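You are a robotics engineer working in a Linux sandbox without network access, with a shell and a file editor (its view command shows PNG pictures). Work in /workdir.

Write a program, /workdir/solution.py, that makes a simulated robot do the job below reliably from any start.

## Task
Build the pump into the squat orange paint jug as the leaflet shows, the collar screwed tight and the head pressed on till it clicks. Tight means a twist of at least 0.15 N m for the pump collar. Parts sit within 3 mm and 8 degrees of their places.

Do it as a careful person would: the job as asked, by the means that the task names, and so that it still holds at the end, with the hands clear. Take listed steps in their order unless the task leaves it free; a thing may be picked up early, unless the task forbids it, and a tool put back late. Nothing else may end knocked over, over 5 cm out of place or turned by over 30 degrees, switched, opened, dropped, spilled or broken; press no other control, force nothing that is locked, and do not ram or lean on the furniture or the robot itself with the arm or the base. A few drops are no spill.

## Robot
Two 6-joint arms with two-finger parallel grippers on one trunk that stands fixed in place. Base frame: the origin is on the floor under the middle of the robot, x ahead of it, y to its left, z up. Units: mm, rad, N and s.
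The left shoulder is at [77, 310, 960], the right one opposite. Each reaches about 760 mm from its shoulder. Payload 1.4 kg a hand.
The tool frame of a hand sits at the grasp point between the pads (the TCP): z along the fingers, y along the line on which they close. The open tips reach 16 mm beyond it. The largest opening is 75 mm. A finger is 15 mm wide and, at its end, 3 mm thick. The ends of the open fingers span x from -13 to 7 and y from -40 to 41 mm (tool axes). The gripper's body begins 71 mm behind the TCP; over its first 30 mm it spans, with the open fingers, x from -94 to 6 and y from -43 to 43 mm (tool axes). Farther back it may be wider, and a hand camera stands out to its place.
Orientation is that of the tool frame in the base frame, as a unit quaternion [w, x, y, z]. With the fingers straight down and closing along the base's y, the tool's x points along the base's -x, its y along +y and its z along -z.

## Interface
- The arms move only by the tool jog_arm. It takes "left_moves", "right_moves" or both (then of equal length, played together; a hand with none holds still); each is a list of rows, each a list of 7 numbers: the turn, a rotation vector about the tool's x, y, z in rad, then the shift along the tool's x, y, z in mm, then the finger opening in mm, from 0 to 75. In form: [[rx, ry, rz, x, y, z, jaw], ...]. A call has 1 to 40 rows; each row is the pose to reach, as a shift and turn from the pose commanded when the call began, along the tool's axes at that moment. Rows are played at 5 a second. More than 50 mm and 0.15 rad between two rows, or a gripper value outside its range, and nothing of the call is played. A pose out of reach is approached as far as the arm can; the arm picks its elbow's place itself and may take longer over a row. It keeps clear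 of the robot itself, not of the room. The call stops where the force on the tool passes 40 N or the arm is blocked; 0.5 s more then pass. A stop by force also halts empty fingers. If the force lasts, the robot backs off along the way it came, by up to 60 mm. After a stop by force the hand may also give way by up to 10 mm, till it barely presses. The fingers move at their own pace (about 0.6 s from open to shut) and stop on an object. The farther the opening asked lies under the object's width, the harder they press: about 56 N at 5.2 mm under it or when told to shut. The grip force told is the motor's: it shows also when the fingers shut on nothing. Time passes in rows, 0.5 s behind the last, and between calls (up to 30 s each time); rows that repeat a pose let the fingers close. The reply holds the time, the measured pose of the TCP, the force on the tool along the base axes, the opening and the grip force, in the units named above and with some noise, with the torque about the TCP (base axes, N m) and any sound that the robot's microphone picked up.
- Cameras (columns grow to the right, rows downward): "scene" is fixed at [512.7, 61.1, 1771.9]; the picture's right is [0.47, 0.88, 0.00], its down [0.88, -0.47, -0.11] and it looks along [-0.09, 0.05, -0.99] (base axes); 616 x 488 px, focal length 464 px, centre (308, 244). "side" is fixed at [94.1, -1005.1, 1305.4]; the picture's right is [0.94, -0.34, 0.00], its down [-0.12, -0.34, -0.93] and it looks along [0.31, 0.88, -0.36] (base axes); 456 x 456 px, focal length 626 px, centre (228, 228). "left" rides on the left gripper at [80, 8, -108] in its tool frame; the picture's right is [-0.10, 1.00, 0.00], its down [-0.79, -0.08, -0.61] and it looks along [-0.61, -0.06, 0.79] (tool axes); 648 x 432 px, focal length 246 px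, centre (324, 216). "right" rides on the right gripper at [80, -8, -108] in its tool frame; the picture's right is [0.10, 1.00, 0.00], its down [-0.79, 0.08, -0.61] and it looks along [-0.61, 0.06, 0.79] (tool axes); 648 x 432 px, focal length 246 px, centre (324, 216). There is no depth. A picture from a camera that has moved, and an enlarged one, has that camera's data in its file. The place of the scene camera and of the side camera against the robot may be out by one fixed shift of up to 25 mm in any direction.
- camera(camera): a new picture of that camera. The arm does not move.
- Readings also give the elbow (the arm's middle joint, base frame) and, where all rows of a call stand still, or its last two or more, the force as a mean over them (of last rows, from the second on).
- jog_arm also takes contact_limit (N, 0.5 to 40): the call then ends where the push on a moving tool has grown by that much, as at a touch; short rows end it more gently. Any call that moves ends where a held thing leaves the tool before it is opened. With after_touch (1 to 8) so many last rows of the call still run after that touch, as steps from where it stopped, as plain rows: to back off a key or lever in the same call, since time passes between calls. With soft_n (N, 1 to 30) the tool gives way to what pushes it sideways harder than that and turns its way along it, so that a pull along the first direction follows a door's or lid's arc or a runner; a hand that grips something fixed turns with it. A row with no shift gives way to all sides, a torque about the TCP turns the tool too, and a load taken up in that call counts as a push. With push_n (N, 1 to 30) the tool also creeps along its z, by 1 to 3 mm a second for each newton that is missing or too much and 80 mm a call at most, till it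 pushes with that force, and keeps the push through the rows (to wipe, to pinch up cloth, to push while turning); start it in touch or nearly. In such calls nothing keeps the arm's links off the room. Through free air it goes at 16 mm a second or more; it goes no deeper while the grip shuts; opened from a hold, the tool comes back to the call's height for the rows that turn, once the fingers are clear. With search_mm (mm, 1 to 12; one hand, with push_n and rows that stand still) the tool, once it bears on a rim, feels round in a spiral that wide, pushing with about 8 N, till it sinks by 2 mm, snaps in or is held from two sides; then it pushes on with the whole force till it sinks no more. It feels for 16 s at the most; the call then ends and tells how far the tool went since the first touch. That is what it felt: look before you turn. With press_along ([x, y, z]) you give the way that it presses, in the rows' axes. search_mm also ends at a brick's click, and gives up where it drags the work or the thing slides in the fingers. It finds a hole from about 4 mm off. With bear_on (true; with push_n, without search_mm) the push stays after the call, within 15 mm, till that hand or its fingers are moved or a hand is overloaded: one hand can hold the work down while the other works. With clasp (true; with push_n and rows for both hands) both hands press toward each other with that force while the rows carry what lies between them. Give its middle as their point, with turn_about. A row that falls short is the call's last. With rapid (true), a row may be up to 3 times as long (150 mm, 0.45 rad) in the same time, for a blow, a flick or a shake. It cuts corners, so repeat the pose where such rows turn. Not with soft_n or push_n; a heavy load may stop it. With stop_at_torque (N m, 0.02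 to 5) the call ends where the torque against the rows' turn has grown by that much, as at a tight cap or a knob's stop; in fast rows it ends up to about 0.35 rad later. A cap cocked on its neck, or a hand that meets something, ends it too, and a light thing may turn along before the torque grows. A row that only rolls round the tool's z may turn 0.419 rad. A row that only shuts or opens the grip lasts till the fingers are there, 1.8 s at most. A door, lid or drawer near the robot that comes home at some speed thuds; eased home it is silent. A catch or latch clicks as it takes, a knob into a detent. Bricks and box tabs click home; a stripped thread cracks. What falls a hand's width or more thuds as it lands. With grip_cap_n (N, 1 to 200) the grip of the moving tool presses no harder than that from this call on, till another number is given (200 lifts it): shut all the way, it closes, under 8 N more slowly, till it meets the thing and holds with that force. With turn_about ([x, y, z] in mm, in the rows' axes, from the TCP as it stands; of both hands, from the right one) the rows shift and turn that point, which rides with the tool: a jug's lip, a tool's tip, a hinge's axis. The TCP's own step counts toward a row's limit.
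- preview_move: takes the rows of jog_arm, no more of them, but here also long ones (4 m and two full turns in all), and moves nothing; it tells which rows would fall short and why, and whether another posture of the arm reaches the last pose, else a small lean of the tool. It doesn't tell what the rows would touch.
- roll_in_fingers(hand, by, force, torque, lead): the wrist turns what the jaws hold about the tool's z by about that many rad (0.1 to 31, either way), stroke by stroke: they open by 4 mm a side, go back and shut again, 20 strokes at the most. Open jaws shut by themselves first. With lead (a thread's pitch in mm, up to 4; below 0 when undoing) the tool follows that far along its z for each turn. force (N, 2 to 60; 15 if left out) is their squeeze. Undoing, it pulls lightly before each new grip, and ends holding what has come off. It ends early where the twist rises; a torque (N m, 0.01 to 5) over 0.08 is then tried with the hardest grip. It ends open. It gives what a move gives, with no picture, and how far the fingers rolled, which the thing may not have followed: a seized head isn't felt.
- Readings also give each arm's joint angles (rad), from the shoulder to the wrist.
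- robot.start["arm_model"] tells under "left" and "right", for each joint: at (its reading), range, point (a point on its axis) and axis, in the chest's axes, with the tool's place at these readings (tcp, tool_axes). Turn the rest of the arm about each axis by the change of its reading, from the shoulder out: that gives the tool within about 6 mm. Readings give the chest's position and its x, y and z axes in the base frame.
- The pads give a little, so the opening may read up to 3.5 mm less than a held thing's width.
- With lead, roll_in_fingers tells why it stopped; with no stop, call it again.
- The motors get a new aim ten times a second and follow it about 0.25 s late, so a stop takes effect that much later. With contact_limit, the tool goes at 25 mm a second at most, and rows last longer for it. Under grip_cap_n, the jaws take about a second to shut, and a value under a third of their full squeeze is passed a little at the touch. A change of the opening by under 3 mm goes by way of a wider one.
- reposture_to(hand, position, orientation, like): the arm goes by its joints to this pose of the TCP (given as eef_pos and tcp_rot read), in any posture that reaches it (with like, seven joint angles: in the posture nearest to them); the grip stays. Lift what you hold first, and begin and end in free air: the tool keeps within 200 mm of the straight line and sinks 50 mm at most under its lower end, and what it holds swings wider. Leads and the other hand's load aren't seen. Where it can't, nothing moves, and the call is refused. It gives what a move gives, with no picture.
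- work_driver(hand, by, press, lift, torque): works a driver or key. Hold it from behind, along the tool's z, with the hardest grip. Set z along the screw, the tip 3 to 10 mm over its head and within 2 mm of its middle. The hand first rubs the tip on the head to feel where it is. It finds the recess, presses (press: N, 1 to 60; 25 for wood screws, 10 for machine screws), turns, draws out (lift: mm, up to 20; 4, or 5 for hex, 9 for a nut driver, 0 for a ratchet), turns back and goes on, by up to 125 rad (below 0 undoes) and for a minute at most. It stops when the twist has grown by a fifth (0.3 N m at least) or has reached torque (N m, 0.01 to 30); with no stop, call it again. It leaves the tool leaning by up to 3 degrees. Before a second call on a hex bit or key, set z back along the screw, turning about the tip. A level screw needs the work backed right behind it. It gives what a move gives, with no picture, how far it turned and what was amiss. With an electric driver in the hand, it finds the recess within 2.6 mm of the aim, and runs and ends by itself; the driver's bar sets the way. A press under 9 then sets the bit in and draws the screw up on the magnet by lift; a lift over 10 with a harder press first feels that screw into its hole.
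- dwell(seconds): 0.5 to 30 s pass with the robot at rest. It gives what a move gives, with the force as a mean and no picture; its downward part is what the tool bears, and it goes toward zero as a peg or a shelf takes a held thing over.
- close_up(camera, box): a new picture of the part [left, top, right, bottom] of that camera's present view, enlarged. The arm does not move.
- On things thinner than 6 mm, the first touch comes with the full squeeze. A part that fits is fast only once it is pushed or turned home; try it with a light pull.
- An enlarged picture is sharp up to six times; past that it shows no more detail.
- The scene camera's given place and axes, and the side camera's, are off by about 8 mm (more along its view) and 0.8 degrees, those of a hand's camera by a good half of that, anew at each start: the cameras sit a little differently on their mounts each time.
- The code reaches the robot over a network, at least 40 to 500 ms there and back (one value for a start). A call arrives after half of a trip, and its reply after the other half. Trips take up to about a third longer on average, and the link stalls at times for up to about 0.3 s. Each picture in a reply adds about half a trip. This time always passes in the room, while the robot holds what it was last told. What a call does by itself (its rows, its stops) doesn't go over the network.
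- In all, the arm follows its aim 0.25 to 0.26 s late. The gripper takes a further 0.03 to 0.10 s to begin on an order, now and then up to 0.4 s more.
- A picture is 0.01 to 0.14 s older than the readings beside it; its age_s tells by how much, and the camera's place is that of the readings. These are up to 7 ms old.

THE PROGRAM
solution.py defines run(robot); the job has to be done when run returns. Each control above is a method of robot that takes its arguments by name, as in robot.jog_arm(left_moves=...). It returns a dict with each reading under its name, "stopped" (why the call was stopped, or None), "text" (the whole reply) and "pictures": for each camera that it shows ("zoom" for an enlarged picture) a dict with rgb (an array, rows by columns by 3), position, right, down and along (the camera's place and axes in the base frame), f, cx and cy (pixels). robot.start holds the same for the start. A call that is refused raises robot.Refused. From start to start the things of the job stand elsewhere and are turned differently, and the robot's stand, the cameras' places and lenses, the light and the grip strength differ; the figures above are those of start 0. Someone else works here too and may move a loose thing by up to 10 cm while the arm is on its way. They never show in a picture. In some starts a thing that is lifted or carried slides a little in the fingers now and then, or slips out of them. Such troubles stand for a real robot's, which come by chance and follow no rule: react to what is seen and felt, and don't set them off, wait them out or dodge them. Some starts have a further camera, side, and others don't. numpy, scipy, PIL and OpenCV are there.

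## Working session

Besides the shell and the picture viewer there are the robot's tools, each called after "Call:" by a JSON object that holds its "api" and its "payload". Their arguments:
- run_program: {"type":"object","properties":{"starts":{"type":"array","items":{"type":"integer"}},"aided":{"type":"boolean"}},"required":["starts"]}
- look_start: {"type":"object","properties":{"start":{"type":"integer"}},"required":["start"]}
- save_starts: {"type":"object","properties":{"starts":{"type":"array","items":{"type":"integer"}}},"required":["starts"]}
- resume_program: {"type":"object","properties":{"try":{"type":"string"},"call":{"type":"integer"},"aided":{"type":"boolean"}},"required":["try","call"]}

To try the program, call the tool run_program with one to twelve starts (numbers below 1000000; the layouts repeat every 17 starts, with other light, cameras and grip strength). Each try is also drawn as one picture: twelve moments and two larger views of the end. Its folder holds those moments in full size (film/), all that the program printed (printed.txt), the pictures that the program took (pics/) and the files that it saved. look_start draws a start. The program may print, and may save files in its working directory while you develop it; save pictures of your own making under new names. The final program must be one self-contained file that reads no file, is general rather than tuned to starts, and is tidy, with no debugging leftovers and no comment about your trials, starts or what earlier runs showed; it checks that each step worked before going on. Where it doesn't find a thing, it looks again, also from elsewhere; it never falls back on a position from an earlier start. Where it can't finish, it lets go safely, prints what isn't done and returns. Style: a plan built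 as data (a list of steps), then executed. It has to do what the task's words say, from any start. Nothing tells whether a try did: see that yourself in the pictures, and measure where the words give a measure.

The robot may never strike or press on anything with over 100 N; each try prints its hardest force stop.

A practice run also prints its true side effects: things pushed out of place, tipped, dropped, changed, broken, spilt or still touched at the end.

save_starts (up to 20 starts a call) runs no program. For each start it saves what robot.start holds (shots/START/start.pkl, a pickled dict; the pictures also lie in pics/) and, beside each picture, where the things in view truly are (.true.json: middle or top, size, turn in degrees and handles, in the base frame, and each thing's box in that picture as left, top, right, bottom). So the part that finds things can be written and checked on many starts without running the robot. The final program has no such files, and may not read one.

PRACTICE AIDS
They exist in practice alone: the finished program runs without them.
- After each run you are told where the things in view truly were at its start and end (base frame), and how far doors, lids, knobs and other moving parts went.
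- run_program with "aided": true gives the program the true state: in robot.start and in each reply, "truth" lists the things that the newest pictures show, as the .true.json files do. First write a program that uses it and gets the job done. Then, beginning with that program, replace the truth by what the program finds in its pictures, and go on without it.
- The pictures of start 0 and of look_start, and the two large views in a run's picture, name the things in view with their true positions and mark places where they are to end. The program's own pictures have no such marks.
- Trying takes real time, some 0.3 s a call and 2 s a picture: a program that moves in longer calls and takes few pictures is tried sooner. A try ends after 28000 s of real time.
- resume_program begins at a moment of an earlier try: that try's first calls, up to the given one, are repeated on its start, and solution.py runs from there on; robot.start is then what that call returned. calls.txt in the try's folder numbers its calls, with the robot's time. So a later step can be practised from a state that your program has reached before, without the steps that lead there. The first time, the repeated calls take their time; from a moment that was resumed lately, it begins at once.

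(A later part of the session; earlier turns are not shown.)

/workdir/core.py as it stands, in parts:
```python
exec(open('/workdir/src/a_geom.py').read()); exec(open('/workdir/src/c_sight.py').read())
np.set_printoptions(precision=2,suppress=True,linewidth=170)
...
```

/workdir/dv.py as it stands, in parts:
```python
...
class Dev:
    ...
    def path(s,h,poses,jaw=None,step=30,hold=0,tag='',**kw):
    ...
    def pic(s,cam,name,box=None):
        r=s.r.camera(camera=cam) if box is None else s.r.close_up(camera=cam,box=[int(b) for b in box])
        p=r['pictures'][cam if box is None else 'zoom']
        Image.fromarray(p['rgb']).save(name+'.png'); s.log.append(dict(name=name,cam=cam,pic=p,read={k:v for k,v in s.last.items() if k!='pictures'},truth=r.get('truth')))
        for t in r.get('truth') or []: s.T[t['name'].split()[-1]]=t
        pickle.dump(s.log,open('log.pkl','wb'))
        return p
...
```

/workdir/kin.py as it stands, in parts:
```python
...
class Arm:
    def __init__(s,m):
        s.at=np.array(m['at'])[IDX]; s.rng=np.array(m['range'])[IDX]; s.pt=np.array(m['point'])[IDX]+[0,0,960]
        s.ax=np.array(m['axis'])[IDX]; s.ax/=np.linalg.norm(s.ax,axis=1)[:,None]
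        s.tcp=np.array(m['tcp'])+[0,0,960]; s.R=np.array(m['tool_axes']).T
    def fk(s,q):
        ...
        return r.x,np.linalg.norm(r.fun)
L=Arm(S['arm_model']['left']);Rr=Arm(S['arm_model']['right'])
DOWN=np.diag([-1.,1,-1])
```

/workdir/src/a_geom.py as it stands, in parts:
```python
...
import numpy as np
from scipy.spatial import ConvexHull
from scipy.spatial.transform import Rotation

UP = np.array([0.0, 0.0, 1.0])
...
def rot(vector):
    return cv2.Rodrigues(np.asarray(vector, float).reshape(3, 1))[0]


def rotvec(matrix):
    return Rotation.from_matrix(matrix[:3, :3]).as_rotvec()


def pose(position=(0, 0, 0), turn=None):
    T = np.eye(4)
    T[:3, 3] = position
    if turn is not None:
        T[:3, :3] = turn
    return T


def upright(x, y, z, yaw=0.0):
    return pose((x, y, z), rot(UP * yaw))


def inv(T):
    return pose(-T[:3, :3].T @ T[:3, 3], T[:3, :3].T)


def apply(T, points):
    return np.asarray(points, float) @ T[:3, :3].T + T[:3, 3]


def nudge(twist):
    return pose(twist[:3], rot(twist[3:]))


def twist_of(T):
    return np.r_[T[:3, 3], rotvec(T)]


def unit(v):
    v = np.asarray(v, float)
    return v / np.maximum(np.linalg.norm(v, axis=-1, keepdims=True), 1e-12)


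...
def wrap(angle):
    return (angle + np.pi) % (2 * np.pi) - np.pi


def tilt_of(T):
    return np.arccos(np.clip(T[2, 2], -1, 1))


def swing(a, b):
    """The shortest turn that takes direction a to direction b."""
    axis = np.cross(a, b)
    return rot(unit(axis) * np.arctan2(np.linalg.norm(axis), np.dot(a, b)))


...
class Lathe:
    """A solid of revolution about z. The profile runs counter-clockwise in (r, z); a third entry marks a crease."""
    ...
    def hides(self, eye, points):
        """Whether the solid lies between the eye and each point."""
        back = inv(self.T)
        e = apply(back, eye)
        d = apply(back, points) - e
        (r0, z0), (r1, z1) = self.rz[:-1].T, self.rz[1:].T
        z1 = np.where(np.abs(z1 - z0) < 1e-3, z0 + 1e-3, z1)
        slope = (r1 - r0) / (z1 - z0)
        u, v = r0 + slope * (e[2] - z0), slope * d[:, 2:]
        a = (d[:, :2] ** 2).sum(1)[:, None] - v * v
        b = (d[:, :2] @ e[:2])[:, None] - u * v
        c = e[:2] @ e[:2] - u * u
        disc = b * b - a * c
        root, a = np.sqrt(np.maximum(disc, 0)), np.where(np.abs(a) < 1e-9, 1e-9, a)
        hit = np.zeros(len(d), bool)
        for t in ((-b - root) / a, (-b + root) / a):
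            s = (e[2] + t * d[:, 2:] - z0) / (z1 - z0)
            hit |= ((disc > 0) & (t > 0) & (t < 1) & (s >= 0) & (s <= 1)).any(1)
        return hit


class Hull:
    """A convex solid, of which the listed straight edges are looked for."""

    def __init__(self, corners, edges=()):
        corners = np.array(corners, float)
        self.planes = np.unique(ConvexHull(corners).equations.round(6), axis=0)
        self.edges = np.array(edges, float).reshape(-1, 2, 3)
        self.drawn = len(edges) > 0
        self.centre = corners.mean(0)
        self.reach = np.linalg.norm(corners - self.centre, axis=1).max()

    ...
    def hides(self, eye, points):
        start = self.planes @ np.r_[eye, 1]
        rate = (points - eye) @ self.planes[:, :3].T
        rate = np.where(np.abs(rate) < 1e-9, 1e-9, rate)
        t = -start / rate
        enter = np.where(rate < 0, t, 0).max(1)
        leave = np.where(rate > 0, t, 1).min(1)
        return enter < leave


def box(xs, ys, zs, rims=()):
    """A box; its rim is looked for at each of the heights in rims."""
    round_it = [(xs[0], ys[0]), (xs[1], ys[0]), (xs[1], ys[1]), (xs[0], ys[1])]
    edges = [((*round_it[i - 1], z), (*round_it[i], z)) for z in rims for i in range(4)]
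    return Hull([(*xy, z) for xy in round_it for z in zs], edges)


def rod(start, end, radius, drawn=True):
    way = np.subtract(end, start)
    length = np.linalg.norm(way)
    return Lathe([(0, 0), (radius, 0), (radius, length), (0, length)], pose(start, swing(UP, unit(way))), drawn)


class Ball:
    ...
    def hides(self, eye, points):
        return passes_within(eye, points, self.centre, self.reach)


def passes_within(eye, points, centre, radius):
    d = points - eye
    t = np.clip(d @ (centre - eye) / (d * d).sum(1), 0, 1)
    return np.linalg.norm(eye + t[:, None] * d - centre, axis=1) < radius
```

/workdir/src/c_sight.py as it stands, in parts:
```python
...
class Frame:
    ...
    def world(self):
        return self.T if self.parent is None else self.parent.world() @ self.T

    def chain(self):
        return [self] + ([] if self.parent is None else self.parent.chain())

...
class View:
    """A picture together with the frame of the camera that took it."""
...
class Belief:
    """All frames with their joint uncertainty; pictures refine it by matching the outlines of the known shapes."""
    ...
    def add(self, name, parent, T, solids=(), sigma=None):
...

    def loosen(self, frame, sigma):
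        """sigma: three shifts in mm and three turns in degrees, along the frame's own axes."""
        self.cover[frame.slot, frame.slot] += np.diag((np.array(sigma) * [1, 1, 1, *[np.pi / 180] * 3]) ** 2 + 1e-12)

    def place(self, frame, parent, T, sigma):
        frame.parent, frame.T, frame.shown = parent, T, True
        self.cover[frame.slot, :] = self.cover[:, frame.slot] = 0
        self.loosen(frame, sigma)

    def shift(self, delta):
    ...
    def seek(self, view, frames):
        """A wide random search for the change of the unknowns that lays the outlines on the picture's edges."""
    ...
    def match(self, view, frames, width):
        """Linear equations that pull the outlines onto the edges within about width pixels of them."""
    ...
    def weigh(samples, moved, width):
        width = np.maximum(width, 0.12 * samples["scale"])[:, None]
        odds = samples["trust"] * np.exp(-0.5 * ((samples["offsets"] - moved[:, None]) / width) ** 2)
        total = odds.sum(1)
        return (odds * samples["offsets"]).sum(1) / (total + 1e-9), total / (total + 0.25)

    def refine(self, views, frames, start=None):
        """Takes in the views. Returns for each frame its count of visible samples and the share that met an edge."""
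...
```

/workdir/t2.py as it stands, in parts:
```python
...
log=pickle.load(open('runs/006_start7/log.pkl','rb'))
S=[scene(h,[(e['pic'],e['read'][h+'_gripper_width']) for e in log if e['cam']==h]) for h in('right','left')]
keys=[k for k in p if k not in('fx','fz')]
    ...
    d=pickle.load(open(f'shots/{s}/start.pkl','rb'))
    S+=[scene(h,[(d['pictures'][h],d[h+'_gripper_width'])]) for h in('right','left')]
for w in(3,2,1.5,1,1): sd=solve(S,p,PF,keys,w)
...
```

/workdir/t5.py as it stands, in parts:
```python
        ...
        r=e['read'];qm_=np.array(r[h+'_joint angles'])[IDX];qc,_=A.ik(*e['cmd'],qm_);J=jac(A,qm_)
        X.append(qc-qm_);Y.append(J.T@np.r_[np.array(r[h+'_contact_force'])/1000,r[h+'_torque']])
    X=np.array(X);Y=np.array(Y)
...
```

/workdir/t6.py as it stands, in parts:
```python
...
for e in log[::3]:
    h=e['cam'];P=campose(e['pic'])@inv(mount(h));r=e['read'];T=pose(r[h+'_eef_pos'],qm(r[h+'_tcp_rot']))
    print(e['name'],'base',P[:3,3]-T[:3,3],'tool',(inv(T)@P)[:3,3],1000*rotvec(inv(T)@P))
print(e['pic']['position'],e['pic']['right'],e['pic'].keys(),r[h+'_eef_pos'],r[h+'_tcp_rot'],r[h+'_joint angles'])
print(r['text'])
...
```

View /workdir/v/a.png

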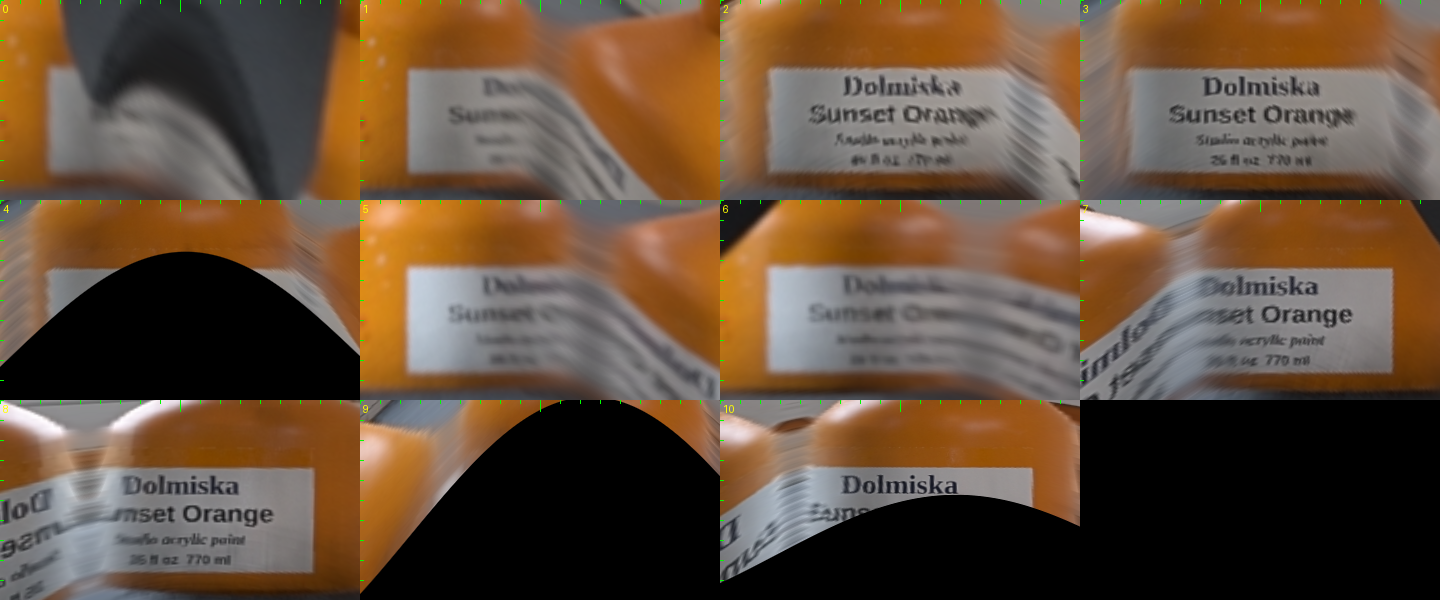

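```bash
cd /workdir
python3 - <<'E'
s=open('src/a_geom.py').read()
s=s.replace('''            hit |= ((disc > 0) & (t > 0) & (t < 1) & (s >= 0) & (s <= 1)).any(1)
        return hit
''','''            hit |= ((disc > 0) & (t > 0) & (t < 1) & (s >= 0) & (s <= 1)).any(1)
        return hit

    def gap(self, points):
        """Distance of each point from the solid with its holes filled."""
        local = apply(inv(self.T), points)
        rz = np.stack([np.hypot(local[..., 0], local[..., 1]), local[..., 2]], -1)
        low, high = np.minimum(self.rz[:-1], self.rz[1:]), np.maximum(self.rz[:-1], self.rz[1:])
        gaps = np.full(rz.shape[:-1], np.inf)
        for (_, z0), (r, z1) in zip(low, high):
            out, over = rz[..., 0] - r, np.maximum(z0 - rz[..., 1], rz[..., 1] - z1)
            gaps = np.minimum(gaps, np.hypot(out.clip(0), over.clip(0)) + np.maximum(out, over).clip(None, 0))
        return gaps
''')
s=s.replace('''        leave = np.where(rate > 0, t, 1).min(1)
        return enter < leave
''','''        leave = np.where(rate > 0, t, 1).min(1)
        return enter < leave

    def gap(self, points):
        return (points @ self.planes[:, :3].T + self.planes[:, 3]).max(-1)
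''')
s=s.replace('''        return passes_within(eye, points, self.centre, self.reach)

''','''        return passes_within(eye, points, self.centre, self.reach)

    def gap(self, points):
        return np.linalg.norm(points - self.centre, axis=-1) - self.reach


class Label:
    """A rectangle wrapped on an upright cylinder, with its middle toward -y."""

    def __init__(self, radius, half_angle, low, high):
        self.radius, self.half_angle, self.low, self.high = radius, half_angle, low, high
        self.centre, self.reach, self.drawn = UP * (low + high) / 2, radius + high - low, True

    def outline(self, eye, spacing):
        arc = np.linspace(-1, 1, int(np.clip(self.radius * self.half_angle / spacing, 6, 60))) * self.half_angle
        side = np.linspace(self.low + 2, self.high - 2, int(np.clip((self.high - self.low) / spacing, 4, 40)))
        a = np.r_[arc, arc, 0 * side + arc[0], 0 * side + arc[-1]]
        z = np.r_[0 * arc + self.low, 0 * arc + self.high, side, side]
        out = np.c_[np.sin(a), -np.cos(a), 0 * a]
        points = self.radius * out + z[:, None] * UP
        tangents = np.where((np.arange(len(a)) < 2 * len(arc))[:, None], np.cross(UP, out), UP)
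        facing = (unit(eye - points) * out).sum(1) > 0.25
        return points[facing], tangents[facing], out[facing]

    def hides(self, eye, points):
        return np.zeros(len(points), bool)

    def gap(self, points):
        return np.full(points.shape[:-1], np.inf)

''')
open('src/a_geom.py','w').write(s)
E
cat > src/b_parts.py <<'E'
# ---------------------------------------------------------------- the things of the job and the hands (mm)

EDGE = True
TABLE = 740.0
NECK_TOP = 134.4


def slab(half_x, half_y, height):
    return [box((-half_x, half_x), (-half_y, half_y), (0, height - 0.6), rims=(0,)),
            box((0.3 - half_x, half_x - 0.3), (0.3 - half_y, half_y - 0.3), (1, height - 0.3), rims=(height - 0.3,))]


SHAPES = {
    "jug": [Lathe([(0, 0), (44.6, 0), (50, 2.3, EDGE), (52.24, 7.6), (52.24, 80.6), (51.6, 88), (47.75, 95),
                   (40.45, 101), (29, 109), (18.9, 116.4), (18.9, NECK_TOP, EDGE), (15.55, NECK_TOP, EDGE),
                   (14.45, 133.3, EDGE), (14.45, 100), (0, 100)]),
            Label(52.4, np.radians(66), 13.6, 66)],
    "barrel": [Lathe([(0, 0), (4, 0), (4, 60), (13.5, 70), (13.5, 122.5), (18, 122.5, EDGE), (18, 125.3, EDGE),
                      (13.2, 125.3), (13.2, 137, EDGE), (11.7, 137, EDGE), (10.8, 136.2, EDGE), (10.8, 80), (0, 80)])],
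    "ball": [Ball((0, 0, 7), 7)],
    "spring": [Lathe([(0, 0), (8.7, 0, EDGE), (8.7, 33.5, EDGE), (0, 33.5)])],
    "piston": [Lathe([(0, 0), (10, 0, EDGE), (10, 13.7, EDGE), (5.9, 13.7), (5.9, 69.2), (5.3, 70, EDGE), (4.7, 70.3),
                      (0, 70.3)])],
    "collar": [Lathe([(0, 0), (24.1, 0, EDGE), (24.1, 18.4, EDGE), (17.55, 18.4), (17.55, 31.8, EDGE),
                      (6.4, 31.8, EDGE), (6.4, 10), (0, 10)])],
    "ring": [Lathe([(0, 0), (11.35, 0, EDGE), (11.35, 12.95, EDGE), (6.7, 12.95, EDGE), (6.55, 1), (0, 1)])],
    "head": [Lathe([(0, 0), (9.25, 0, EDGE), (9.25, 10.2), (14.1, 13.2, EDGE), (16.3, 25, EDGE), (14.1, 27.9, EDGE),
                    (0, 27.9)]),
             rod((0, -17, 19), (0, -56, 19), 3.9), rod((0, -56, 19), (0, -68, 10), 3.9, drawn=False)],
    "board": slab(75, 60, 11.9) + [
        Lathe([(0, 12), (17.8, 12, EDGE), (17.8, 95.3, EDGE), (14.7, 95.3, EDGE), (14.7, 13), (0, 13)], pose((-35, 25, 0))),
        Lathe([(0, 12), (13.3, 12), (13.3, 25.7), (10.9, 25.7, EDGE), (10.9, 13), (0, 13)], pose((-35, -30, 0)))],
    "block": slab(45, 35, 11.7) + [rod((-20, 0, 11), (-20, 0, 22), 5, drawn=False),
                                   rod((22, 0, 11), (22, 0, 36), 8, drawn=False)],
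}

# Where the parts stand on their holders.
HOLDERS = {
    "barrel": ("board", upright(-35, 25, 12)),
    "piston": ("board", upright(-35, -30, 12)),
    "spring": ("board", upright(40, 25, 12)),
    "ball": ("board", upright(40, -30, 14)),
    "head": ("block", upright(-20, 0, 22.15, np.pi / 2)),
}

PAD = np.array([0.5, 0.0, 10.0])
FINGER = ((16, -5.7, 0.1, 3.0), (-10.6, -27.3, 0.5, 7.6), (-50.3, -67.4, 4.2, 24.0), (-64, -94, 4.2, 24.6))
PALM = [box((-94, 6), (-45, 45), (-101, -64)), rod((-43, 0, -101), (-43, 0, -250), 34, drawn=False)]


def finger(sign):
    """One finger with its pad at y = 0. FINGER lists its sections as z, back edge, inner face and outer face."""
    solids = []
    for k, sections in enumerate(zip(FINGER, FINGER[1:])):
        corners = [(x, sign * y, z) for z, back, inner, outer in sections for x in (back, 6.5) for y in (inner, outer)]
        edges = [(corners[3], corners[7]), (corners[0], corners[4]), (corners[2], corners[3]), (corners[2], corners[0])]
        solids.append(Hull(corners, edges[:(4, 2, 1)[k]]))
    return solids


def camera_mount(sign):
    along = unit([-0.609, -0.0595 * sign, 0.7909])
    down = unit(np.cross(along, [-0.0973 * sign, 0.9953, 0]))
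    return pose((80, 8 * sign, -107.7), np.c_[np.cross(down, along), down, along])


def hand_spheres(opening):
    """Rows of x, y, z and radius that cover a hand, with more room to spare the farther they lie from the tips."""
    rows = [(x, y, -84, 28) for x in (-78, -44, -10) for y in (-32, 0, 32)]
    rows += [(-43, 0, z, 55) for z in (-135, -185, -235)] + [(86, 0, -116, 30), (55, 0, -128, 22), (25, 0, -135, 22)]
    levels = np.array(FINGER[::-1])
    for z in (14.5, 9, 2, -6, -15, -25, -37, -50):
        back, inner, outer = (np.interp(z, levels[:, 0], levels[:, k]) for k in (1, 2, 3))
        radius = (outer - inner) / 2
        rows += [(x, sign * (opening / 2 + inner + radius), z, radius + (14.5 - z) * 0.08)
                 for x in np.linspace(back + radius, 6.5 - radius, 4) for sign in (1, -1)]
    return np.array(rows, float)


def leaning(yaw, lean):
    """The tool's axes with the fingers closing level and pointing down and toward yaw."""
    return rot(UP * yaw) @ rot([0, -lean, 0]) @ np.diag([-1.0, 1.0, -1.0])
E
cat > src/d_arm.py <<'E'
# ---------------------------------------------------------------- an arm

class Arm:
    """Kinematics, the believed error of the readings, and moves that lead each joint by its friction."""

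    JOINTS = [0, 1, 3, 4, 5, 6]
    OFFSETS = 0.025
    EASY = np.array([0.0, 0.6, 1.3, 0.7, np.pi / 2, 0.0])

    def __init__(self, robot, side, belief):
        self.side, self.sign, self.belief = side, 1 if side == "left" else -1, belief
        model = robot.start["arm_model"][side]
        chest = pose(robot.start["chest position"], squared(np.transpose(robot.start["chest axes"])))
        self.zero, self.range = np.array(model["at"])[self.JOINTS], np.array(model["range"])[self.JOINTS]
        self.points = apply(chest, np.array(model["point"])[self.JOINTS])
        self.axes = unit(np.array(model["axis"])[self.JOINTS]) @ chest[:3, :3].T
        self.home = chest @ pose(model["tcp"], squared(np.transpose(model["tool_axes"])))
        self.screws = np.zeros((6, 4, 4))
        for screw, axis, point in zip(self.screws, self.axes, self.points):
            screw[:3, :3], screw[:3, 3] = np.cross(np.eye(3), axis), np.cross(point, axis)
        self.band = np.array([3.5, 15, 13, 8, 6, 5]) / 1000
        self.lead = np.zeros(6)
        self.jaw = 75.0
        self.held = None
        self.read = belief.add(side + " reading", None, np.eye(4))
        self.tool = belief.add(side + " hand", self.read, np.eye(4), PALM, [0] * 6)
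        self.camera = belief.add(side, self.tool, camera_mount(self.sign), sigma=[2.5, 2.5, 5.5, 0.35, 0.35, 0.35])
        self.fingers = [belief.add(side + " finger", self.tool, np.eye(4), finger(sign)) for sign in (1, -1)]
        self.q = None
        self.take(robot.start)
        self.doubt(np.full(6, self.OFFSETS))

    def kinematics(self, q):
        """The tool's pose, and how it shifts and turns with each joint (base axes), for one or many postures."""
        angles = np.asarray(q) - self.zero
        T = np.broadcast_to(np.eye(4), angles.shape[:-1] + (4, 4))
        axes, points = [], []
        for k, screw in enumerate(self.screws):
            axes.append(T[..., :3, :3] @ self.axes[k])
            points.append(T[..., :3, :3] @ self.points[k] + T[..., :3, 3])
            angle = angles[..., k, None, None]
            T = T @ (np.eye(4) + np.sin(angle) * screw + (1 - np.cos(angle)) * screw @ screw)
        T = T @ self.home
        axes, points = np.stack(axes, -2), np.stack(points, -2)
        return T, np.concatenate([np.cross(axes, T[..., None, :3, 3] - points), axes], -1).swapaxes(-1, -2)

    def forward(self, q):
        return self.kinematics(q)[0]

    def solve(self, poses, seed=None):
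        """Postures for many poses, and how far each keeps from the joints' limits (below zero: out of reach)."""
        poses = np.reshape(poses, (-1, 4, 4))
        q = np.tile(self.EASY if seed is None else seed, (len(poses), 1))
        if seed is None:
            q[:, 0] = self.bearing(poses[:, :3, 3]) * self.axes[0, 2]
        scale = np.array([1, 1, 1, 200, 200, 200])
        for _ in range(25):
            T, J = self.kinematics(q)
            turn = Rotation.from_matrix(poses[:, :3, :3] @ T[:, :3, :3].swapaxes(1, 2)).as_rotvec()
            miss, J = np.c_[poses[:, :3, 3] - T[:, :3, 3], turn] * scale, J * scale[:, None]
            if np.abs(miss).max() < 0.002:
                break
            step = np.linalg.solve(J.swapaxes(1, 2) @ J + 20 * np.eye(6), J.swapaxes(1, 2) @ miss[..., None])[..., 0]
            q = q + step / np.maximum(np.abs(step).max(1, keepdims=True) / 0.4, 1)
            q = np.clip(q, self.range[:, 0] - 0.2, self.range[:, 1] + 0.2)
        margin = np.minimum(q - self.range[:, 0], self.range[:, 1] - q) - [0, 0, 0.15, 0, 0.15, 0]
        return q, np.where(np.abs(miss).max(1) < 0.3, margin.min(1), -1.0)

    def bearing(self, points):
        away = np.asarray(points) - self.points[0]
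        return np.arctan2(away[..., 1], away[..., 0])

    def own_rates(self, q):
        """How the tool shifts and turns with each joint, along its own axes."""
        T, J = self.kinematics(q)
        return np.kron(np.eye(2), T[:3, :3].T) @ J

    def doubt(self, joint_sigmas):
        rates = self.own_rates(self.q) * joint_sigmas
        self.belief.cover[self.tool.slot, self.tool.slot] += rates @ rates.T

    def offsets(self):
        """What to add to the joint readings to get the posture that the hand is believed to have."""
        return self.solve(self.tool.world(), self.q)[0][0] - self.q

    def take(self, reply):
        """Takes in new readings. The hand's error is carried along as an error of the joints."""
        before, offsets = self.q, None if self.q is None else self.offsets()
        w, x, y, z = reply[self.side + "_tcp_rot"]
        self.read.T = pose(reply[self.side + "_eef_pos"], Rotation.from_quat([x, y, z, w]).as_matrix())
        self.angles = np.array(reply[self.side + "_joint angles"])[self.JOINTS]
        self.q = self.solve(self.read.T, self.angles)[0][0]
        self.width = reply[self.side + "_gripper_width"]
        self.force = np.array(reply[self.side + "_contact_force"])
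        self.torque = np.array(reply[self.side + "_torque"])
        for frame, sign in zip(self.fingers, (1, -1)):
            frame.T = pose((0, sign * self.width / 2, 0))
        if before is not None:
            self.tool.T = inv(self.read.T) @ self.forward(self.q + offsets)
            self.belief.carry(self.tool, self.own_rates(self.q) @ np.linalg.inv(self.own_rates(before)))
            travel = np.abs(self.q - before)
            self.doubt(np.minimum(0.5 * travel, 0.002) + 0.01 * np.minimum(travel + travel[1:4].max(), 1.2))

    def rows(self, postures):
        """Rows for jog_arm that bring the joints through the postures, and the lead that they end with."""
        back = inv(self.forward(self.q + self.lead))
        rows, lead, last, aims = [], self.lead, self.q, []
        for posture in postures:
            way = posture - last
            lead = np.where(np.abs(way) > 2e-4, np.sign(way) * self.band, lead)
            if not aims:
                aims.append(last + self.lead + 0.85 * (lead - self.lead))
            aims.append(posture + lead)
            last = posture
        for T in back @ self.forward(np.array(aims)):
            rows.append([*map(float, rotvec(T)), *map(float, T[:3, 3]), float(self.jaw)])
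        return rows, lead

    def learn(self, before, goal, lead):
        """After a short free move: corrects the friction of the joints that turned round in it."""
        way = np.sign(lead)
        asked, gone = (goal - before) * way, (self.q - before) * way
        turned = (lead * self.lead < 0) & (asked > 2e-4)
        self.band = np.clip(self.band + np.where(turned, np.clip(0.25 * (asked - gone), -0.002, 0.002), 0), 0.001, 0.04)
        stuck = (asked > 5e-4) & (gone < 0.3 * asked)
        self.lead = np.where(asked > 2e-4, way * self.band * np.where(stuck, 0.9, 1), lead)
E
python3 - <<'E'
s=open('/workdir/src/a_geom.py').read()
s=s.replace('''def nudge(twist):''','''def squared(axes):
    """The rotation nearest to a set of rounded axes."""
    u, _, v = np.linalg.svd(axes)
    return u @ v


def nudge(twist):''')
open('/workdir/src/a_geom.py','w').write(s)
s=open('/workdir/src/c_sight.py').read()
s=s.replace('''    def loosen(self, frame, sigma):
        """sigma: three shifts in mm and three turns in degrees, along the frame's own axes."""
        self.cover[frame.slot, frame.slot] += np.diag((np.array(sigma) * [1, 1, 1, *[np.pi / 180] * 3]) ** 2 + 1e-12)
''','''    def loosen(self, frame, sigma, about=None):
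        """sigma: three shifts in mm and three turns in degrees, of the frame or of a pose given in it."""
        root = np.diag(np.array(sigma) * [1, 1, 1, *[np.pi / 180] * 3] + 1e-6)
        if about is not None:
            root = np.kron(np.eye(2), about[:3, :3]) @ root
            root[:3] += np.cross(about[:3, 3], root[3:].T).T
        self.cover[frame.slot, frame.slot] += root @ root.T

    def carry(self, frame, matrix):
        self.cover[frame.slot, :] = matrix @ self.cover[frame.slot, :]
        self.cover[:, frame.slot] = self.cover[:, frame.slot] @ matrix.T

    def copy(self):
        return [frame.T for frame in self.frames], self.cover.copy()

    def restore(self, copy):
        for frame, T in zip(self.frames, copy[0]):
            frame.T = T
        self.cover = copy[1].copy()
''')
s=s.replace('''    def place(self, frame, parent, T, sigma):
        frame.parent, frame.T, frame.shown = parent, T, True
        self.cover[frame.slot, :] = self.cover[:, frame.slot] = 0
        self.loosen(frame, sigma)
''','''    def place(self, frame, parent, T, sigma, about=None):
        frame.parent, frame.T, frame.shown = parent, T, True
        self.cover[frame.slot, :] = self.cover[:, frame.slot] = 0
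        self.loosen(frame, sigma, about)
''')
open('/workdir/src/c_sight.py','w').write(s)
E
cat > build.py <<'E'
import glob
open('/workdir/pump.py','w').write('\n\n'.join(open(f).read() for f in sorted(glob.glob('/workdir/src/*.py'))))
E
python3 build.py; cat > t8.py <<'E'
from pump import *
import pickle,time
np.set_printoptions(precision=3,suppress=True,linewidth=170)
class R: start=pickle.load(open('shots/0/start.pkl','rb'))
B=Belief();A=Arm(R,'left',B);C=Arm(R,'right',B)
print(A.q,A.angles,np.sqrt(np.diag(B.cover))[:6])
for arm in(A,C):
  for jug in ((612,-81),(540,-50)):
   for z in (890,950,1015):
    print(arm.side,jug,z,end=': ')
    for L in range(25,80,10):
        ys=np.radians(np.arange(-120,121,5));b=arm.bearing((*jug,0))
        P=np.array([pose((*jug,z),leaning(b+y,np.radians(L)))@pose(-PAD) for y in ys]);t=time.time()
        q,m=arm.solve(P);ok=np.degrees(ys[m>0.06])
        print(L,(int(ok.min()),int(ok.max()),len(ok)*5-5) if len(ok) else None,end=' ')
    print('%.3f'%(time.time()-t))
E
python3 t8.py
```

```text
[-0.553  0.084  1.659  1.395  1.58  -0.552] [-0.552  0.084  1.66   1.395  1.581 -0.552] [8.323 7.693 8.067 0.031 0.039 0.035]
left (612, -81) 890: 25 None 35 None 45 None 55 (-29, 29, 60) 65 (-45, 45, 90) 75 (-50, 50, 100) 0.046
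left (612, -81) 950: 25 None 35 None 45 None 55 (-20, 20, 40) 65 (-40, 40, 80) 75 (-50, 50, 100) 0.039
left (612, -81) 1015: 25 None 35 None 45 None 55 None 65 (-29, 29, 60) 75 (-45, 45, 90) 0.046
left (540, -50) 890: 25 None 35 (-35, 35, 70) 45 (-50, 50, 100) 55 (-59, 59, 120) 65 (-65, 65, 130) 75 (-65, 65, 130) 0.045
left (540, -50) 950: 25 None 35 (0, 0, 0) 45 (-40, 40, 80) 55 (-55, 55, 110) 65 (-59, 59, 120) 75 (-65, 65, 130) 0.043
left (540, -50) 1015: 25 None 35 None 45 (-20, 20, 40) 55 (-45, 45, 90) 65 (-55, 55, 110) 75 (-59, 59, 120) 0.056
right (612, -81) 890: 25 None 35 (-35, 35, 70) 45 (-50, 50, 100) 55 (-59, 59, 120) 65 (-65, 65, 130) 75 (-65, 65, 130) 0.049
right (612, -81) 950: 25 None 35 (0, 0, 0) 45 (-40, 40, 80) 55 (-55, 55, 110) 65 (-59, 59, 120) 75 (-65, 65, 130) 0.050
right (612, -81) 1015: 25 None 35 None 45 (-20, 20, 40) 55 (-45, 45, 90) 65 (-55, 55, 110) 75 (-59, 59, 120) 0.039
right (540, -50) 890: 25 (-50, 50, 100) 35 (-65, 65, 130) 45 (-70, 70, 140) 55 (-70, 70, 140) 65 (-70, 70, 140) 75 (-70, 70, 140) 0.034
right (540, -50) 950: 25 (-14, 14, 30) 35 (-50, 50, 100) 45 (-59, 59, 120) 55 (-65, 65, 130) 65 (-70, 70, 140) 75 (-70, 70, 140) 0.047
right (540, -50) 1015: 25 None 35 (-25, 25, 50) 45 (-50, 50, 100) 55 (-59, 59, 120) 65 (-65, 65, 130) 75 (-65, 65, 130) 0.040
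```

```bash
cd /workdir; cat > src/e_shop.py <<'E'
# ---------------------------------------------------------------- the robot at its table

class Trouble(Exception):
    """A step did not go as planned."""


def raised(T, height):
    return pose(UP * height) @ T


def between(A, B, stride, turn=0.08):
    """Poses on the straight way from A to B, without A."""
    spin = rotvec(inv(A) @ B)
    count = int(max(np.linalg.norm(B[:3, 3] - A[:3, 3]) / stride, np.linalg.norm(spin) / turn)) + 1
    return np.array([pose(A[:3, 3] + (B[:3, 3] - A[:3, 3]) * s, A[:3, :3] @ rot(spin * s))
                     for s in np.arange(1, count + 1) / count])


class Workshop:
    """Moving and looking, with the belief kept up to date."""

    def __init__(self, robot):
        self.robot = robot
        self.belief = Belief()
        self.arms = [Arm(robot, side, self.belief) for side in ("left", "right")]
        self.table = self.belief.add("table", None, pose(UP * TABLE), sigma=[0, 0, 2, 0, 0, 0])
        self.things = {name: self.belief.add(name, self.table, np.eye(4), solids, [0] * 6)
                       for name, solids in SHAPES.items()}
        for thing in self.things.values():
            thing.shown = False
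        self.heard = ""

    def other(self, arm):
        return self.arms[arm is self.arms[0]]

    def call(self, control, **arguments):
        reply = getattr(self.robot, control)(**arguments)
        for arm in self.arms:
            arm.take(reply)
        self.heard += reply["text"]
        return reply

    # ------------------------------------------------------------ room

    def body(self, arm, tools, opening=None):
        """Centres and radii of spheres that cover the hand and its load at each of the tool's poses."""
        spheres = hand_spheres(max(arm.width, arm.jaw) if opening is None else opening)
        if arm.held is not None:
            skin = apply(arm.held.T, np.concatenate([solid.skin() for solid in arm.held.solids]))
            spheres = np.r_[spheres, np.c_[skin, np.ones(len(skin))]]
        tools = np.reshape(tools, (-1, 4, 4))
        return spheres[:, :3] @ tools[:, :3, :3].swapaxes(1, 2) + tools[:, None, :3, 3], spheres[:, 3]

    def room(self, arm, tools, opening=None, ignore=(), mind_other=True):
        """For each pose of the tool, the least gap between the hand and anything else, up to 40 mm."""
        centres, radii = self.body(arm, tools, opening)
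        gaps = np.minimum(centres[..., 2] - self.table.point()[2], radii + 40)
        for thing in self.things.values():
            if not thing.shown or thing in ignore or thing is arm.held:
                continue
            local = apply(inv(thing.world()), centres)
            for solid in thing.solids:
                near = np.linalg.norm(local - solid.centre, axis=-1) < solid.reach + gaps
                if near.any():
                    gaps[near] = np.minimum(gaps[near], solid.gap(local[near]))
        gaps = (gaps - radii).min(1)
        if mind_other:
            other = self.other(arm)
            gaps = np.minimum(gaps, self.apart((centres, radii), self.body(other, other.tool.world())))
        return gaps

    @staticmethod
    def apart(bodies, obstacles):
        """For each pose of one hand, its gap to all the given poses of the other, less a hand's allowance."""
        (centres, radii), (others, other_radii) = bodies, obstacles
        centres, radii, others, other_radii = centres[:, ::2], radii[::2], others[:, ::2], other_radii[::2]
        other_radii = np.tile(other_radii, len(others))
        return np.array([(cdist(c, others.reshape(-1, 3)) - radii[:, None] - other_radii).min() for c in centres]) - 25

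    # ------------------------------------------------------------ moving

    def drive(self, arm, postures, **options):
        """Plays the postures, given as the joints are to read. Returns why the arm stopped early, or None."""
        for first in range(0, len(postures), 38):
            before, part = arm.q, postures[first:first + 38]
            rows, lead = arm.rows(part)
            reply = self.call("jog_arm", **{arm.side + "_moves": rows}, **options)
            if reply["stopped"]:
                arm.lead = np.sign(arm.q - before) * arm.band
                return reply["stopped"]
            if len(postures) == 1 and not options:
                arm.learn(before, part[-1], lead)
            else:
                arm.lead = lead
        return None

    def follow(self, arm, tools, **options):
        """Moves the hand through true poses."""
        offsets = arm.offsets()
        postures, margins = arm.solve(tools, arm.q)
        if margins.min() < -0.1:
            raise Trouble("the way is out of the %s arm's reach" % arm.side)
        return self.drive(arm, np.clip(postures - offsets, *(arm.range.T + [arm.band, -arm.band])), **options)

    def slide(self, arm, goal, stride=12):
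        stop = self.follow(arm, between(arm.tool.world(), goal, stride))
        if stop:
            raise Trouble("the %s arm was stopped: %s" % (arm.side, stop))

    def settle(self, arm, goal, within=0.3, point=PAD):
        """Brings a point of the hand to its place in the goal by ever smaller moves. Returns what is left."""
        for _ in range(5):
            now = arm.tool.world()
            left = np.linalg.norm(apply(goal, point) - apply(now, point))
            askew = np.linalg.norm(rotvec(inv(now) @ goal)) > 0.012
            if left < within and not askew:
                break
            self.slide(arm, goal if askew else pose(apply(goal, point) - apply(now, point)) @ now)
        return apply(goal, point) - apply(arm.tool.world(), point)

    def route(self, arm, goal):
        """A clear way to the goal as true postures: straight, or else by one or two places of more room."""
        start = arm.q + arm.offsets()
        (end,), (margin,) = arm.solve(goal)
        if margin < 0:
            raise Trouble("a place is out of the %s arm's reach" % arm.side)
        wanted = min(20.0, self.room(arm, arm.forward(np.array([start, end]))).min() - 1)

        def leg(a, b):
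            fine = arm.forward(np.linspace(a, b, 9))
            length = np.linalg.norm(np.diff(fine[:, :3, 3], axis=0), axis=1).sum()
            turn = Rotation.from_matrix(fine[:-1, :3, :3].swapaxes(1, 2) @ fine[1:, :3, :3]).magnitude().sum()
            count = int(max(length / 20, turn / 0.07, np.abs(b - a).max() / 0.09)) + 3
            s = np.arange(1, count + 1) / count
            postures = a + (b - a) * (s - 0.08 * np.sin(2 * np.pi * s))[:, None]
            return postures if self.room(arm, arm.forward(postures)).min() >= wanted else None

        def havens(q):
            T = arm.forward(q)
            inward = -rot(UP * arm.bearing(T[:3, 3]))[:, 0]
            shifts = [UP * up + inward * back for up, back in
                      ((0, 0), (50, 0), (60, 50), (120, 30), (0, 80), (130, 110), (200, 60), (60, 170), (220, 160))]
            postures, margins = arm.solve([pose(shift) @ T for shift in shifts], q)
            return [q] + list(postures[1:][margins[1:] > 0.03])

        outs = [(q, leg(start, q) if k else np.zeros((0, 6))) for k, q in enumerate(havens(start))]
        ins = [(q, leg(q, end) if k else np.zeros((0, 6))) for k, q in enumerate(havens(end))]
        pairs = [(a, b) for a in outs for b in ins if a[1] is not None and b[1] is not None]
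        for (a, first), (b, last) in sorted(pairs, key=lambda pair: len(pair[0][1]) + len(pair[1][1])):
            middle = leg(a, b)
            if middle is not None:
                return np.concatenate([first, middle, last])
        raise Trouble("no clear way for the %s arm" % arm.side)

    def travel(self, arm, goal):
        postures = self.route(arm, goal) - arm.offsets()
        stop = self.drive(arm, np.clip(postures, *(arm.range.T + [arm.band, -arm.band])))
        if stop:
            raise Trouble("the %s arm was stopped: %s" % (arm.side, stop))

    def jaws(self, arm, opening, **options):
        arm.jaw = float(np.clip(opening, 0, 75))
        self.call("jog_arm", **{arm.side + "_moves": [[0, 0, 0, 0, 0, 0, arm.jaw]] * 2}, **options)

    # ------------------------------------------------------------ looking

    def picture(self, camera, focus=None, radius=None):
        """A view through a camera, enlarged so that a ball round the focus fills it."""
        if focus is not None:
            whole = self.robot.start["pictures"][camera.name]
            size = np.array(whole["rgb"].shape[1::-1])
            local = apply(inv(camera.world()), focus)
            depth = max(local[2], 30)
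            half = size / 2 * np.clip(2 * radius * whole["f"] / depth / size.min(), 1 / 6, 1)
            middle = np.clip(whole["f"] * local[:2] / depth + [whole["cx"], whole["cy"]], half, size - half)
            if half[0] < 0.45 * size[0]:
                window = [int(round(x)) for x in np.r_[middle - half, middle + half]]
                return View(camera, self.robot.close_up(camera=camera.name, box=window)["pictures"]["zoom"])
        return View(camera, self.robot.camera(camera=camera.name)["pictures"][camera.name])

    def fit(self, view):
        """Takes in a view. Returns by name how many outline samples were in sight and the share that fitted."""
        for arm in self.arms:
            self.belief.loosen(arm.tool, [0.2, 0.2, 0.2, 0.06, 0.06, 0.06])
        frames = [thing for thing in self.things.values() if thing.shown]
        frames += [frame for arm in self.arms for frame in arm.fingers]
        return self.belief.refine([view], frames, self.belief.seek(view, frames))

    def look(self, arm, focus=None, radius=None):
        return self.fit(self.picture(arm.camera, focus, radius))

    def calibrate(self, arm, picture):
        """Finds how the camera sits on its hand from where it shows the fingers."""
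        view = View(arm.camera, picture)
        return self.belief.refine([view], arm.fingers, self.belief.seek(view, arm.fingers))
E
python3 - <<'E'
s=open('/workdir/src/a_geom.py').read()
s=s.replace('''from scipy.spatial import ConvexHull
''','''from scipy.spatial import ConvexHull
from scipy.spatial.distance import cdist
''')
s=s.replace('''    def gap(self, points):
        """Distance of each point from the solid with its holes filled."""''','''    def skin(self):
        rz = np.concatenate([np.linspace(p, q, int(np.linalg.norm(q - p) / 15) + 1, endpoint=False)
                             for p, q in zip(self.rz, self.rz[1:])])
        a = np.arange(8) * np.pi / 4
        return apply(self.T, np.concatenate([np.c_[r * np.cos(a), r * np.sin(a), 0 * a + z] for r, z in rz if r > 1]))

    def gap(self, points):
        """Distance of each point from the solid with its holes filled."""''')
s=s.replace('''    def gap(self, points):
        return np.linalg.norm(points - self.centre, axis=-1) - self.reach
''','''    def skin(self):
        return self.centre + self.reach * np.r_[np.eye(3), -np.eye(3)]

    def gap(self, points):
        return np.linalg.norm(points - self.centre, axis=-1) - self.reach
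''')
open('/workdir/src/a_geom.py','w').write(s)
E
cat > src/g_job.py <<'E'
# ---------------------------------------------------------------- the job

class Part:
    """How a part is handled. Heights are above the part's foot; entry and seat are those of its foot in the jug."""

    def __init__(self, name, width, height, grip, squeeze, entry, release, seat):
        self.name, self.width, self.height, self.grip, self.squeeze = name, width, height, grip, squeeze
        self.entry, self.release, self.seat = entry, release, seat


PARTS = {part.name: part for part in (
    Part("barrel", width=26.4, height=137, grip=136, squeeze=30, entry=NECK_TOP, release=13, seat=12),
    Part("ball", width=14, height=14, grip=11, squeeze=15, entry=149, release=147.5, seat=90),
    Part("spring", width=17.4, height=33.5, grip=32, squeeze=15, entry=149, release=128, seat=100),
    Part("piston", width=11.8, height=70.3, grip=66, squeeze=25, entry=149, release=133, seat=130),
    Part("collar", width=48.2, height=31.8, grip=12.5, squeeze=30, entry=200, release=135, seat=120),
    Part("ring", width=22.7, height=13, grip=10.5, squeeze=20, entry=200, release=160, seat=152),
    Part("head", width=32.6, height=27.9, grip=23, squeeze=30, entry=200, release=190, seat=185),
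)}


class Job(Workshop):
    def grip_pose(self, part, spin, lean):
        """The tool's pose in the part's frame."""
        return pose(UP * part.grip, leaning(spin, lean)) @ pose(-PAD)

    def rate(self, arm, tool_sets, opening, ignore):
        """A cost for each set of poses that the tool has to take: low for easy reach and much room."""
        tool_sets = np.asarray(tool_sets)
        postures, margins = arm.solve(tool_sets)
        margins = margins.reshape(len(tool_sets), -1).min(1)
        bend = np.abs(postures[:, 4] - np.pi / 2).reshape(len(tool_sets), -1).max(1)
        cost = np.where(margins > 0.07, 3 * np.maximum(0.2 - margins, 0) / 0.2 + 0.5 * bend, np.inf)
        fine = np.isfinite(cost)
        if fine.any():
            gaps = self.room(arm, tool_sets[fine], opening, ignore, mind_other=False).reshape(fine.sum(), -1).min(1)
            cost[fine] += np.where(gaps > 0.5, 2 * np.maximum(1 - gaps / 12, 0), np.inf)
        return cost

    def choose_grip(self, part):
        """The arm, the tool's pose on the part and the part's turn in the jug that suit both ends of the move."""
        thing, jug = self.things[part.name], self.things["jug"]
        spins = np.radians(np.arange(0, 360, 10))
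        best = (np.inf,)
        for arm in self.arms:
            for lean in np.radians(np.arange(25, 80, 5)):
                grips = np.array([self.grip_pose(part, spin, lean) for spin in spins])
                lifts = (0, self.lift_of(part))
                taking = self.rate(arm, [[raised(thing.world() @ grip, z) for z in lifts] for grip in grips],
                                   part.width + 14, [thing])
                putting = self.rate(arm, [[jug.world() @ raised(grip, z) for z in (part.release, part.entry + 15)]
                                          for grip in grips], part.width + 8, [thing] + self.built())
                if part.name == "head":
                    taking[np.abs(wrap(spins - np.pi / 2)) > np.radians(45)] = np.inf
                    costs = taking[:, None] + putting + 3 * np.abs(wrap(spins[:, None] - spins))
                else:
                    costs = taking[:, None] + putting
                take, put = np.unravel_index(costs.argmin(), costs.shape)
                cost = costs[take, put] + 2 * abs(lean - 0.75)
                if cost < best[0]:
                    best = (cost, arm, grips[take], spins[put] - spins[take])
        if not np.isfinite(best[0]):
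            raise Trouble("no hand can take the %s to the jug" % part.name)
        return best[1:]

    def built(self):
        jug = self.things["jug"]
        return [thing for thing in self.things.values() if jug in thing.chain()]

    def lift_of(self, part):
        return 100.0 if part.name == "barrel" else 40.0

    def park(self, arm):
        self.travel(arm, pose((300, 400 * arm.sign, 980), leaning(0, 0.5)))

    def watch(self, arm, focus, keep_off):
        """Puts the idle hand's camera where it sees the focus from across the working hand's line of sight."""
        sight = focus - (keep_off[0] @ self.other(arm).camera.T)[:3, 3]
        options = []
        for bearing in arm.bearing(focus) + np.radians(np.arange(-70, 71, 10)):
            for distance in (220, 260, 300, 350):
                for lean in np.radians((35, 45)):
                    axes = leaning(bearing, lean)
                    eye = focus - distance * rot(UP * bearing) @ [np.cos(0.35), 0, -np.sin(0.35)]
                    across = abs(np.sin(bearing - np.arctan2(sight[1], sight[0])))
                    options.append((pose(eye - axes @ arm.camera.T[:3, 3], axes), distance / 150 - 4 * across))
        tools = np.array([T for T, _ in options])
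        costs = self.rate(arm, tools[:, None], 75, ()) + [cost for _, cost in options]
        costs[self.apart(self.body(arm, tools, 75), self.body(self.other(arm), keep_off)) < 15] = np.inf
        if not np.isfinite(costs.min()):
            raise Trouble("no place to watch from")
        arm.jaw = 75.0
        self.travel(arm, tools[costs.argmin()])

    def pick(self, part, arm, grip):
        thing = self.things[part.name]
        middle = part.height / 2
        arm.jaw = min(75.0, part.width + 30)
        over = part.height - part.grip + 8.4
        self.travel(arm, raised(thing.world() @ grip, over + 35))
        self.look(arm)
        self.look(arm, thing.point(middle), 70)
        arm.jaw = min(75.0, part.width + 14)
        self.settle(arm, raised(thing.world() @ grip, over + 5), 1.0)
        self.look(arm, thing.point(part.grip), 45)
        self.settle(arm, raised(thing.world() @ grip, 3), 0.8)
        self.look(arm, thing.point(part.grip), 35)
        self.settle(arm, thing.world() @ grip, 0.4)
        self.jaws(arm, 0, grip_cap_n=part.squeeze)
        if abs(arm.width - part.width + 1) > 3:
            raise Trouble("the fingers closed to %.1f mm on the %s" % (arm.width, part.name))
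        self.attach(part, arm)

    def attach(self, part, arm):
        thing = self.things[part.name]
        T = inv(arm.tool.world()) @ thing.world()
        T[:3, :3] = swing(T[:3, 2], unit(T[:3, 2] * [1, 0, 1])) @ T[:3, :3]
        T[:3, 3] += apply(inv(arm.tool.world()), thing.point(part.grip)) * [1, 0, 1] - apply(T, UP * part.grip)
        self.belief.place(thing, arm.tool, T, [1.2, 0.3, 1.2, 0.5, 1.5, 0.5], inv(T) @ pose(PAD))
        arm.held = thing

    def over_jug(self, arm, height, spin):
        """The tool's pose that has the held part's foot on the jug's axis."""
        return self.things["jug"].world() @ upright(0, 0, height, spin) @ inv(arm.held.T)
E
cat > dev.py <<'E'
# development wrapper: logging, overlays, truth
import sys,pickle,time,os
sys.path.insert(0,'/workdir')
import pump
from pump import *
from PIL import Image
np.set_printoptions(precision=1,suppress=True,linewidth=170)
LOG=None
def log(*a):
    global LOG
    if LOG is None: LOG=open('dev.log','w')
    print(*a,file=LOG,flush=True)
def overlay(B,view,frames):
    im=np.clip(view.rgb*1.2,0,255).astype(np.uint8).copy()
    s=B.match(view,frames,1.0)
    if s is not None:
        _,met=B.weigh(s,np.zeros(len(s['owner'])),1.0)
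        for (u,v),m in zip(s['pixels'],met):
            cv2.circle(im,(int(round(u)),int(round(v))),1,(0,255,0) if m>.4 else (255,0,255),-1)
    return im
def short(n): return n.split()[-1]
class Spy:
    def __init__(s,r): s.r=r; s.start=r.start; s.Refused=r.Refused; s.n=0; s.truth={}; s.note(r.start)
    def note(s,rep):
        for t in rep.get('truth') or []: s.truth[short(t['name'])]=t
    def __getattr__(s,k):
        f=getattr(s.r,k)
        def g(**kw):
            rep=f(**kw); s.n+=1; s.note(rep); s.last=rep
            keys=('t:','left_','right_','chest','left joints','right joints')
            extra=[l for l in rep['text'].split('\n') if l and not l.startswith(keys)]
            if k not in('camera','close_up') and (extra or rep['stopped']): log('  #%d'%s.n,k,rep['stopped'],extra)
            return rep
        return g
class Dev(Job):
    npic=0; verbose=False
    def __init__(s,robot): super().__init__(Spy(robot))
    def drive(s,arm,postures,**o):
        goal=arm.forward(postures[-1]); p0=arm.read.T[:3,3].copy(); r=super().drive(arm,postures,**o)
        log('  #%d drive'%s.robot.n,arm.side[0],len(postures),'asked',goal[:3,3]-p0,'err',arm.read.T[:3,3]-goal[:3,3],'F',arm.force,'w',arm.width,*(('band',arm.band*1000) if len(postures)==1 else ()))
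        return r
    def fit(s,view,*a,**k):
        t=time.process_time(); before=[x.tool.world() for x in s.arms]; c=s.belief.copy()
        rep=super().fit(view,*a,**k)
        frames=[f for f in s.belief.frames if f.shown and f.solids]
        name='p%03d'%s.npic; s.npic+=1
        if view.rgb is not None:
            Image.fromarray(overlay(s.belief,view,frames)).save(name+'.jpg',quality=88)
            pickle.dump(dict(rgb=view.rgb.astype(np.uint8),f=view.f,centre=view.centre,cam=view.camera.name,copy=c,after=s.belief.copy(),
               frames=[(f.name,s.belief.frames.index(f.parent) if f.parent else None,f.shown) for f in s.belief.frames],truth=dict(s.robot.truth)),open(name+'.pkl','wb'))
        log(name,'#%d'%s.robot.n,view.camera.name,'f%d'%view.f,'%.1fs'%(time.process_time()-t),'dtool',*[(x.tool.world()[:3,3]-b[:3,3]) for x,b in zip(s.arms,before) if x.side==view.camera.name],' '.join('%s:%d/%.2f'%(k.replace(' finger','F'),n,sh) for k,(n,sh) in rep.items() if n>5))
        return rep
    def use_truth(s):
        T=s.robot.truth
        for n in('jug','board','block','collar','ring'):
            yaw=np.radians(T[n]['yaw'])
            s.belief.place(s.things[n],s.table,upright(*T[n]['centre'][:2],0,yaw),[3,3,0,0,0,3 if n in('jug','board','block') else 0])
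        for n,(h,M) in HOLDERS.items():
            s.belief.place(s.things[n],s.things[h],M,dict(ball=[.5,.5,.3,0,0,0],head=[.4,.4,.3,1,1,2]).get(n,[.5,.5,.2,.8,.8,0]))
    def state(s,name):
        th=s.things[name]; M=inv(s.things['jug'].world())@th.world(); t=s.robot.truth.get(name,{})
        log('STATE',name,'world',th.point(),'in jug',M[:3,3],'tilt %.1f'%np.degrees(tilt_of(M)),'truth',t.get('centre'),t.get('tilt'),t.get('foot_top_z'),t.get('yaw'),'jug',s.robot.truth.get('jug',{}).get('centre'),s.robot.truth.get('jug',{}).get('yaw'))
    def save(s,tag):
        r=s.robot; s.robot=None; pickle.dump((s,r.n,r.start),open('state_%s.pkl'%tag,'wb')); s.robot=r; log('SAVED',tag,'at call',r.n); print('saved',tag,'call',r.n)
    @staticmethod
    def load(path,robot):
        s,n,start=pickle.load(open('/workdir/runs/'+path,'rb')); s.robot=Spy(robot); s.robot.n=n; s.robot.start=start; s.robot.note(start); s.robot.note(robot.start); s.npic=0
        for f in s.things.values(): f.solids=list(SHAPES[f.name])
        return s
E
cat > solution.py <<'E'
import sys; sys.path.insert(0,'/workdir')
from dev import *
def run(robot):
    J=Dev(robot); J.use_truth()
    for a in J.arms: log(J.calibrate(a,robot.start['pictures'][a.side]),twist_of(inv(camera_mount(a.sign))@a.camera.T))
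    P=PARTS['barrel']; t=time.process_time(); arm,grip,spin=J.choose_grip(P); th=J.things['barrel']; jug=J.things['jug']
    log(arm.side,'lean',np.degrees(np.arccos(-grip[2,2])),'spin',np.degrees(spin),time.process_time()-t)
    o=J.other(arm); J.park(o)
    J.pick(P,arm,grip); J.look(arm,th.point(120),45); J.state('barrel')
    T=arm.tool.world()
    J.slide(arm,raised(T,30),5); J.look(arm); J.slide(arm,raised(T,100),8); J.look(arm); J.look(arm,th.point(70),80); J.state('barrel')
    J.travel(arm,J.over_jug(arm,P.entry+15,spin))
    J.watch(o,jug.point(150),[J.over_jug(arm,z,spin) for z in (P.entry+15,80,P.release)])
    J.look(o); J.look(arm); J.look(o,th.point(50),70); J.look(o,th.point(110),35); J.look(o,th.point(55),35); J.look(o,th.point(0),35);J.state('barrel')
    J.save('barrel_over')
E
python3 build.py; python3 -c "import dev"
```

```text
(no output)
```

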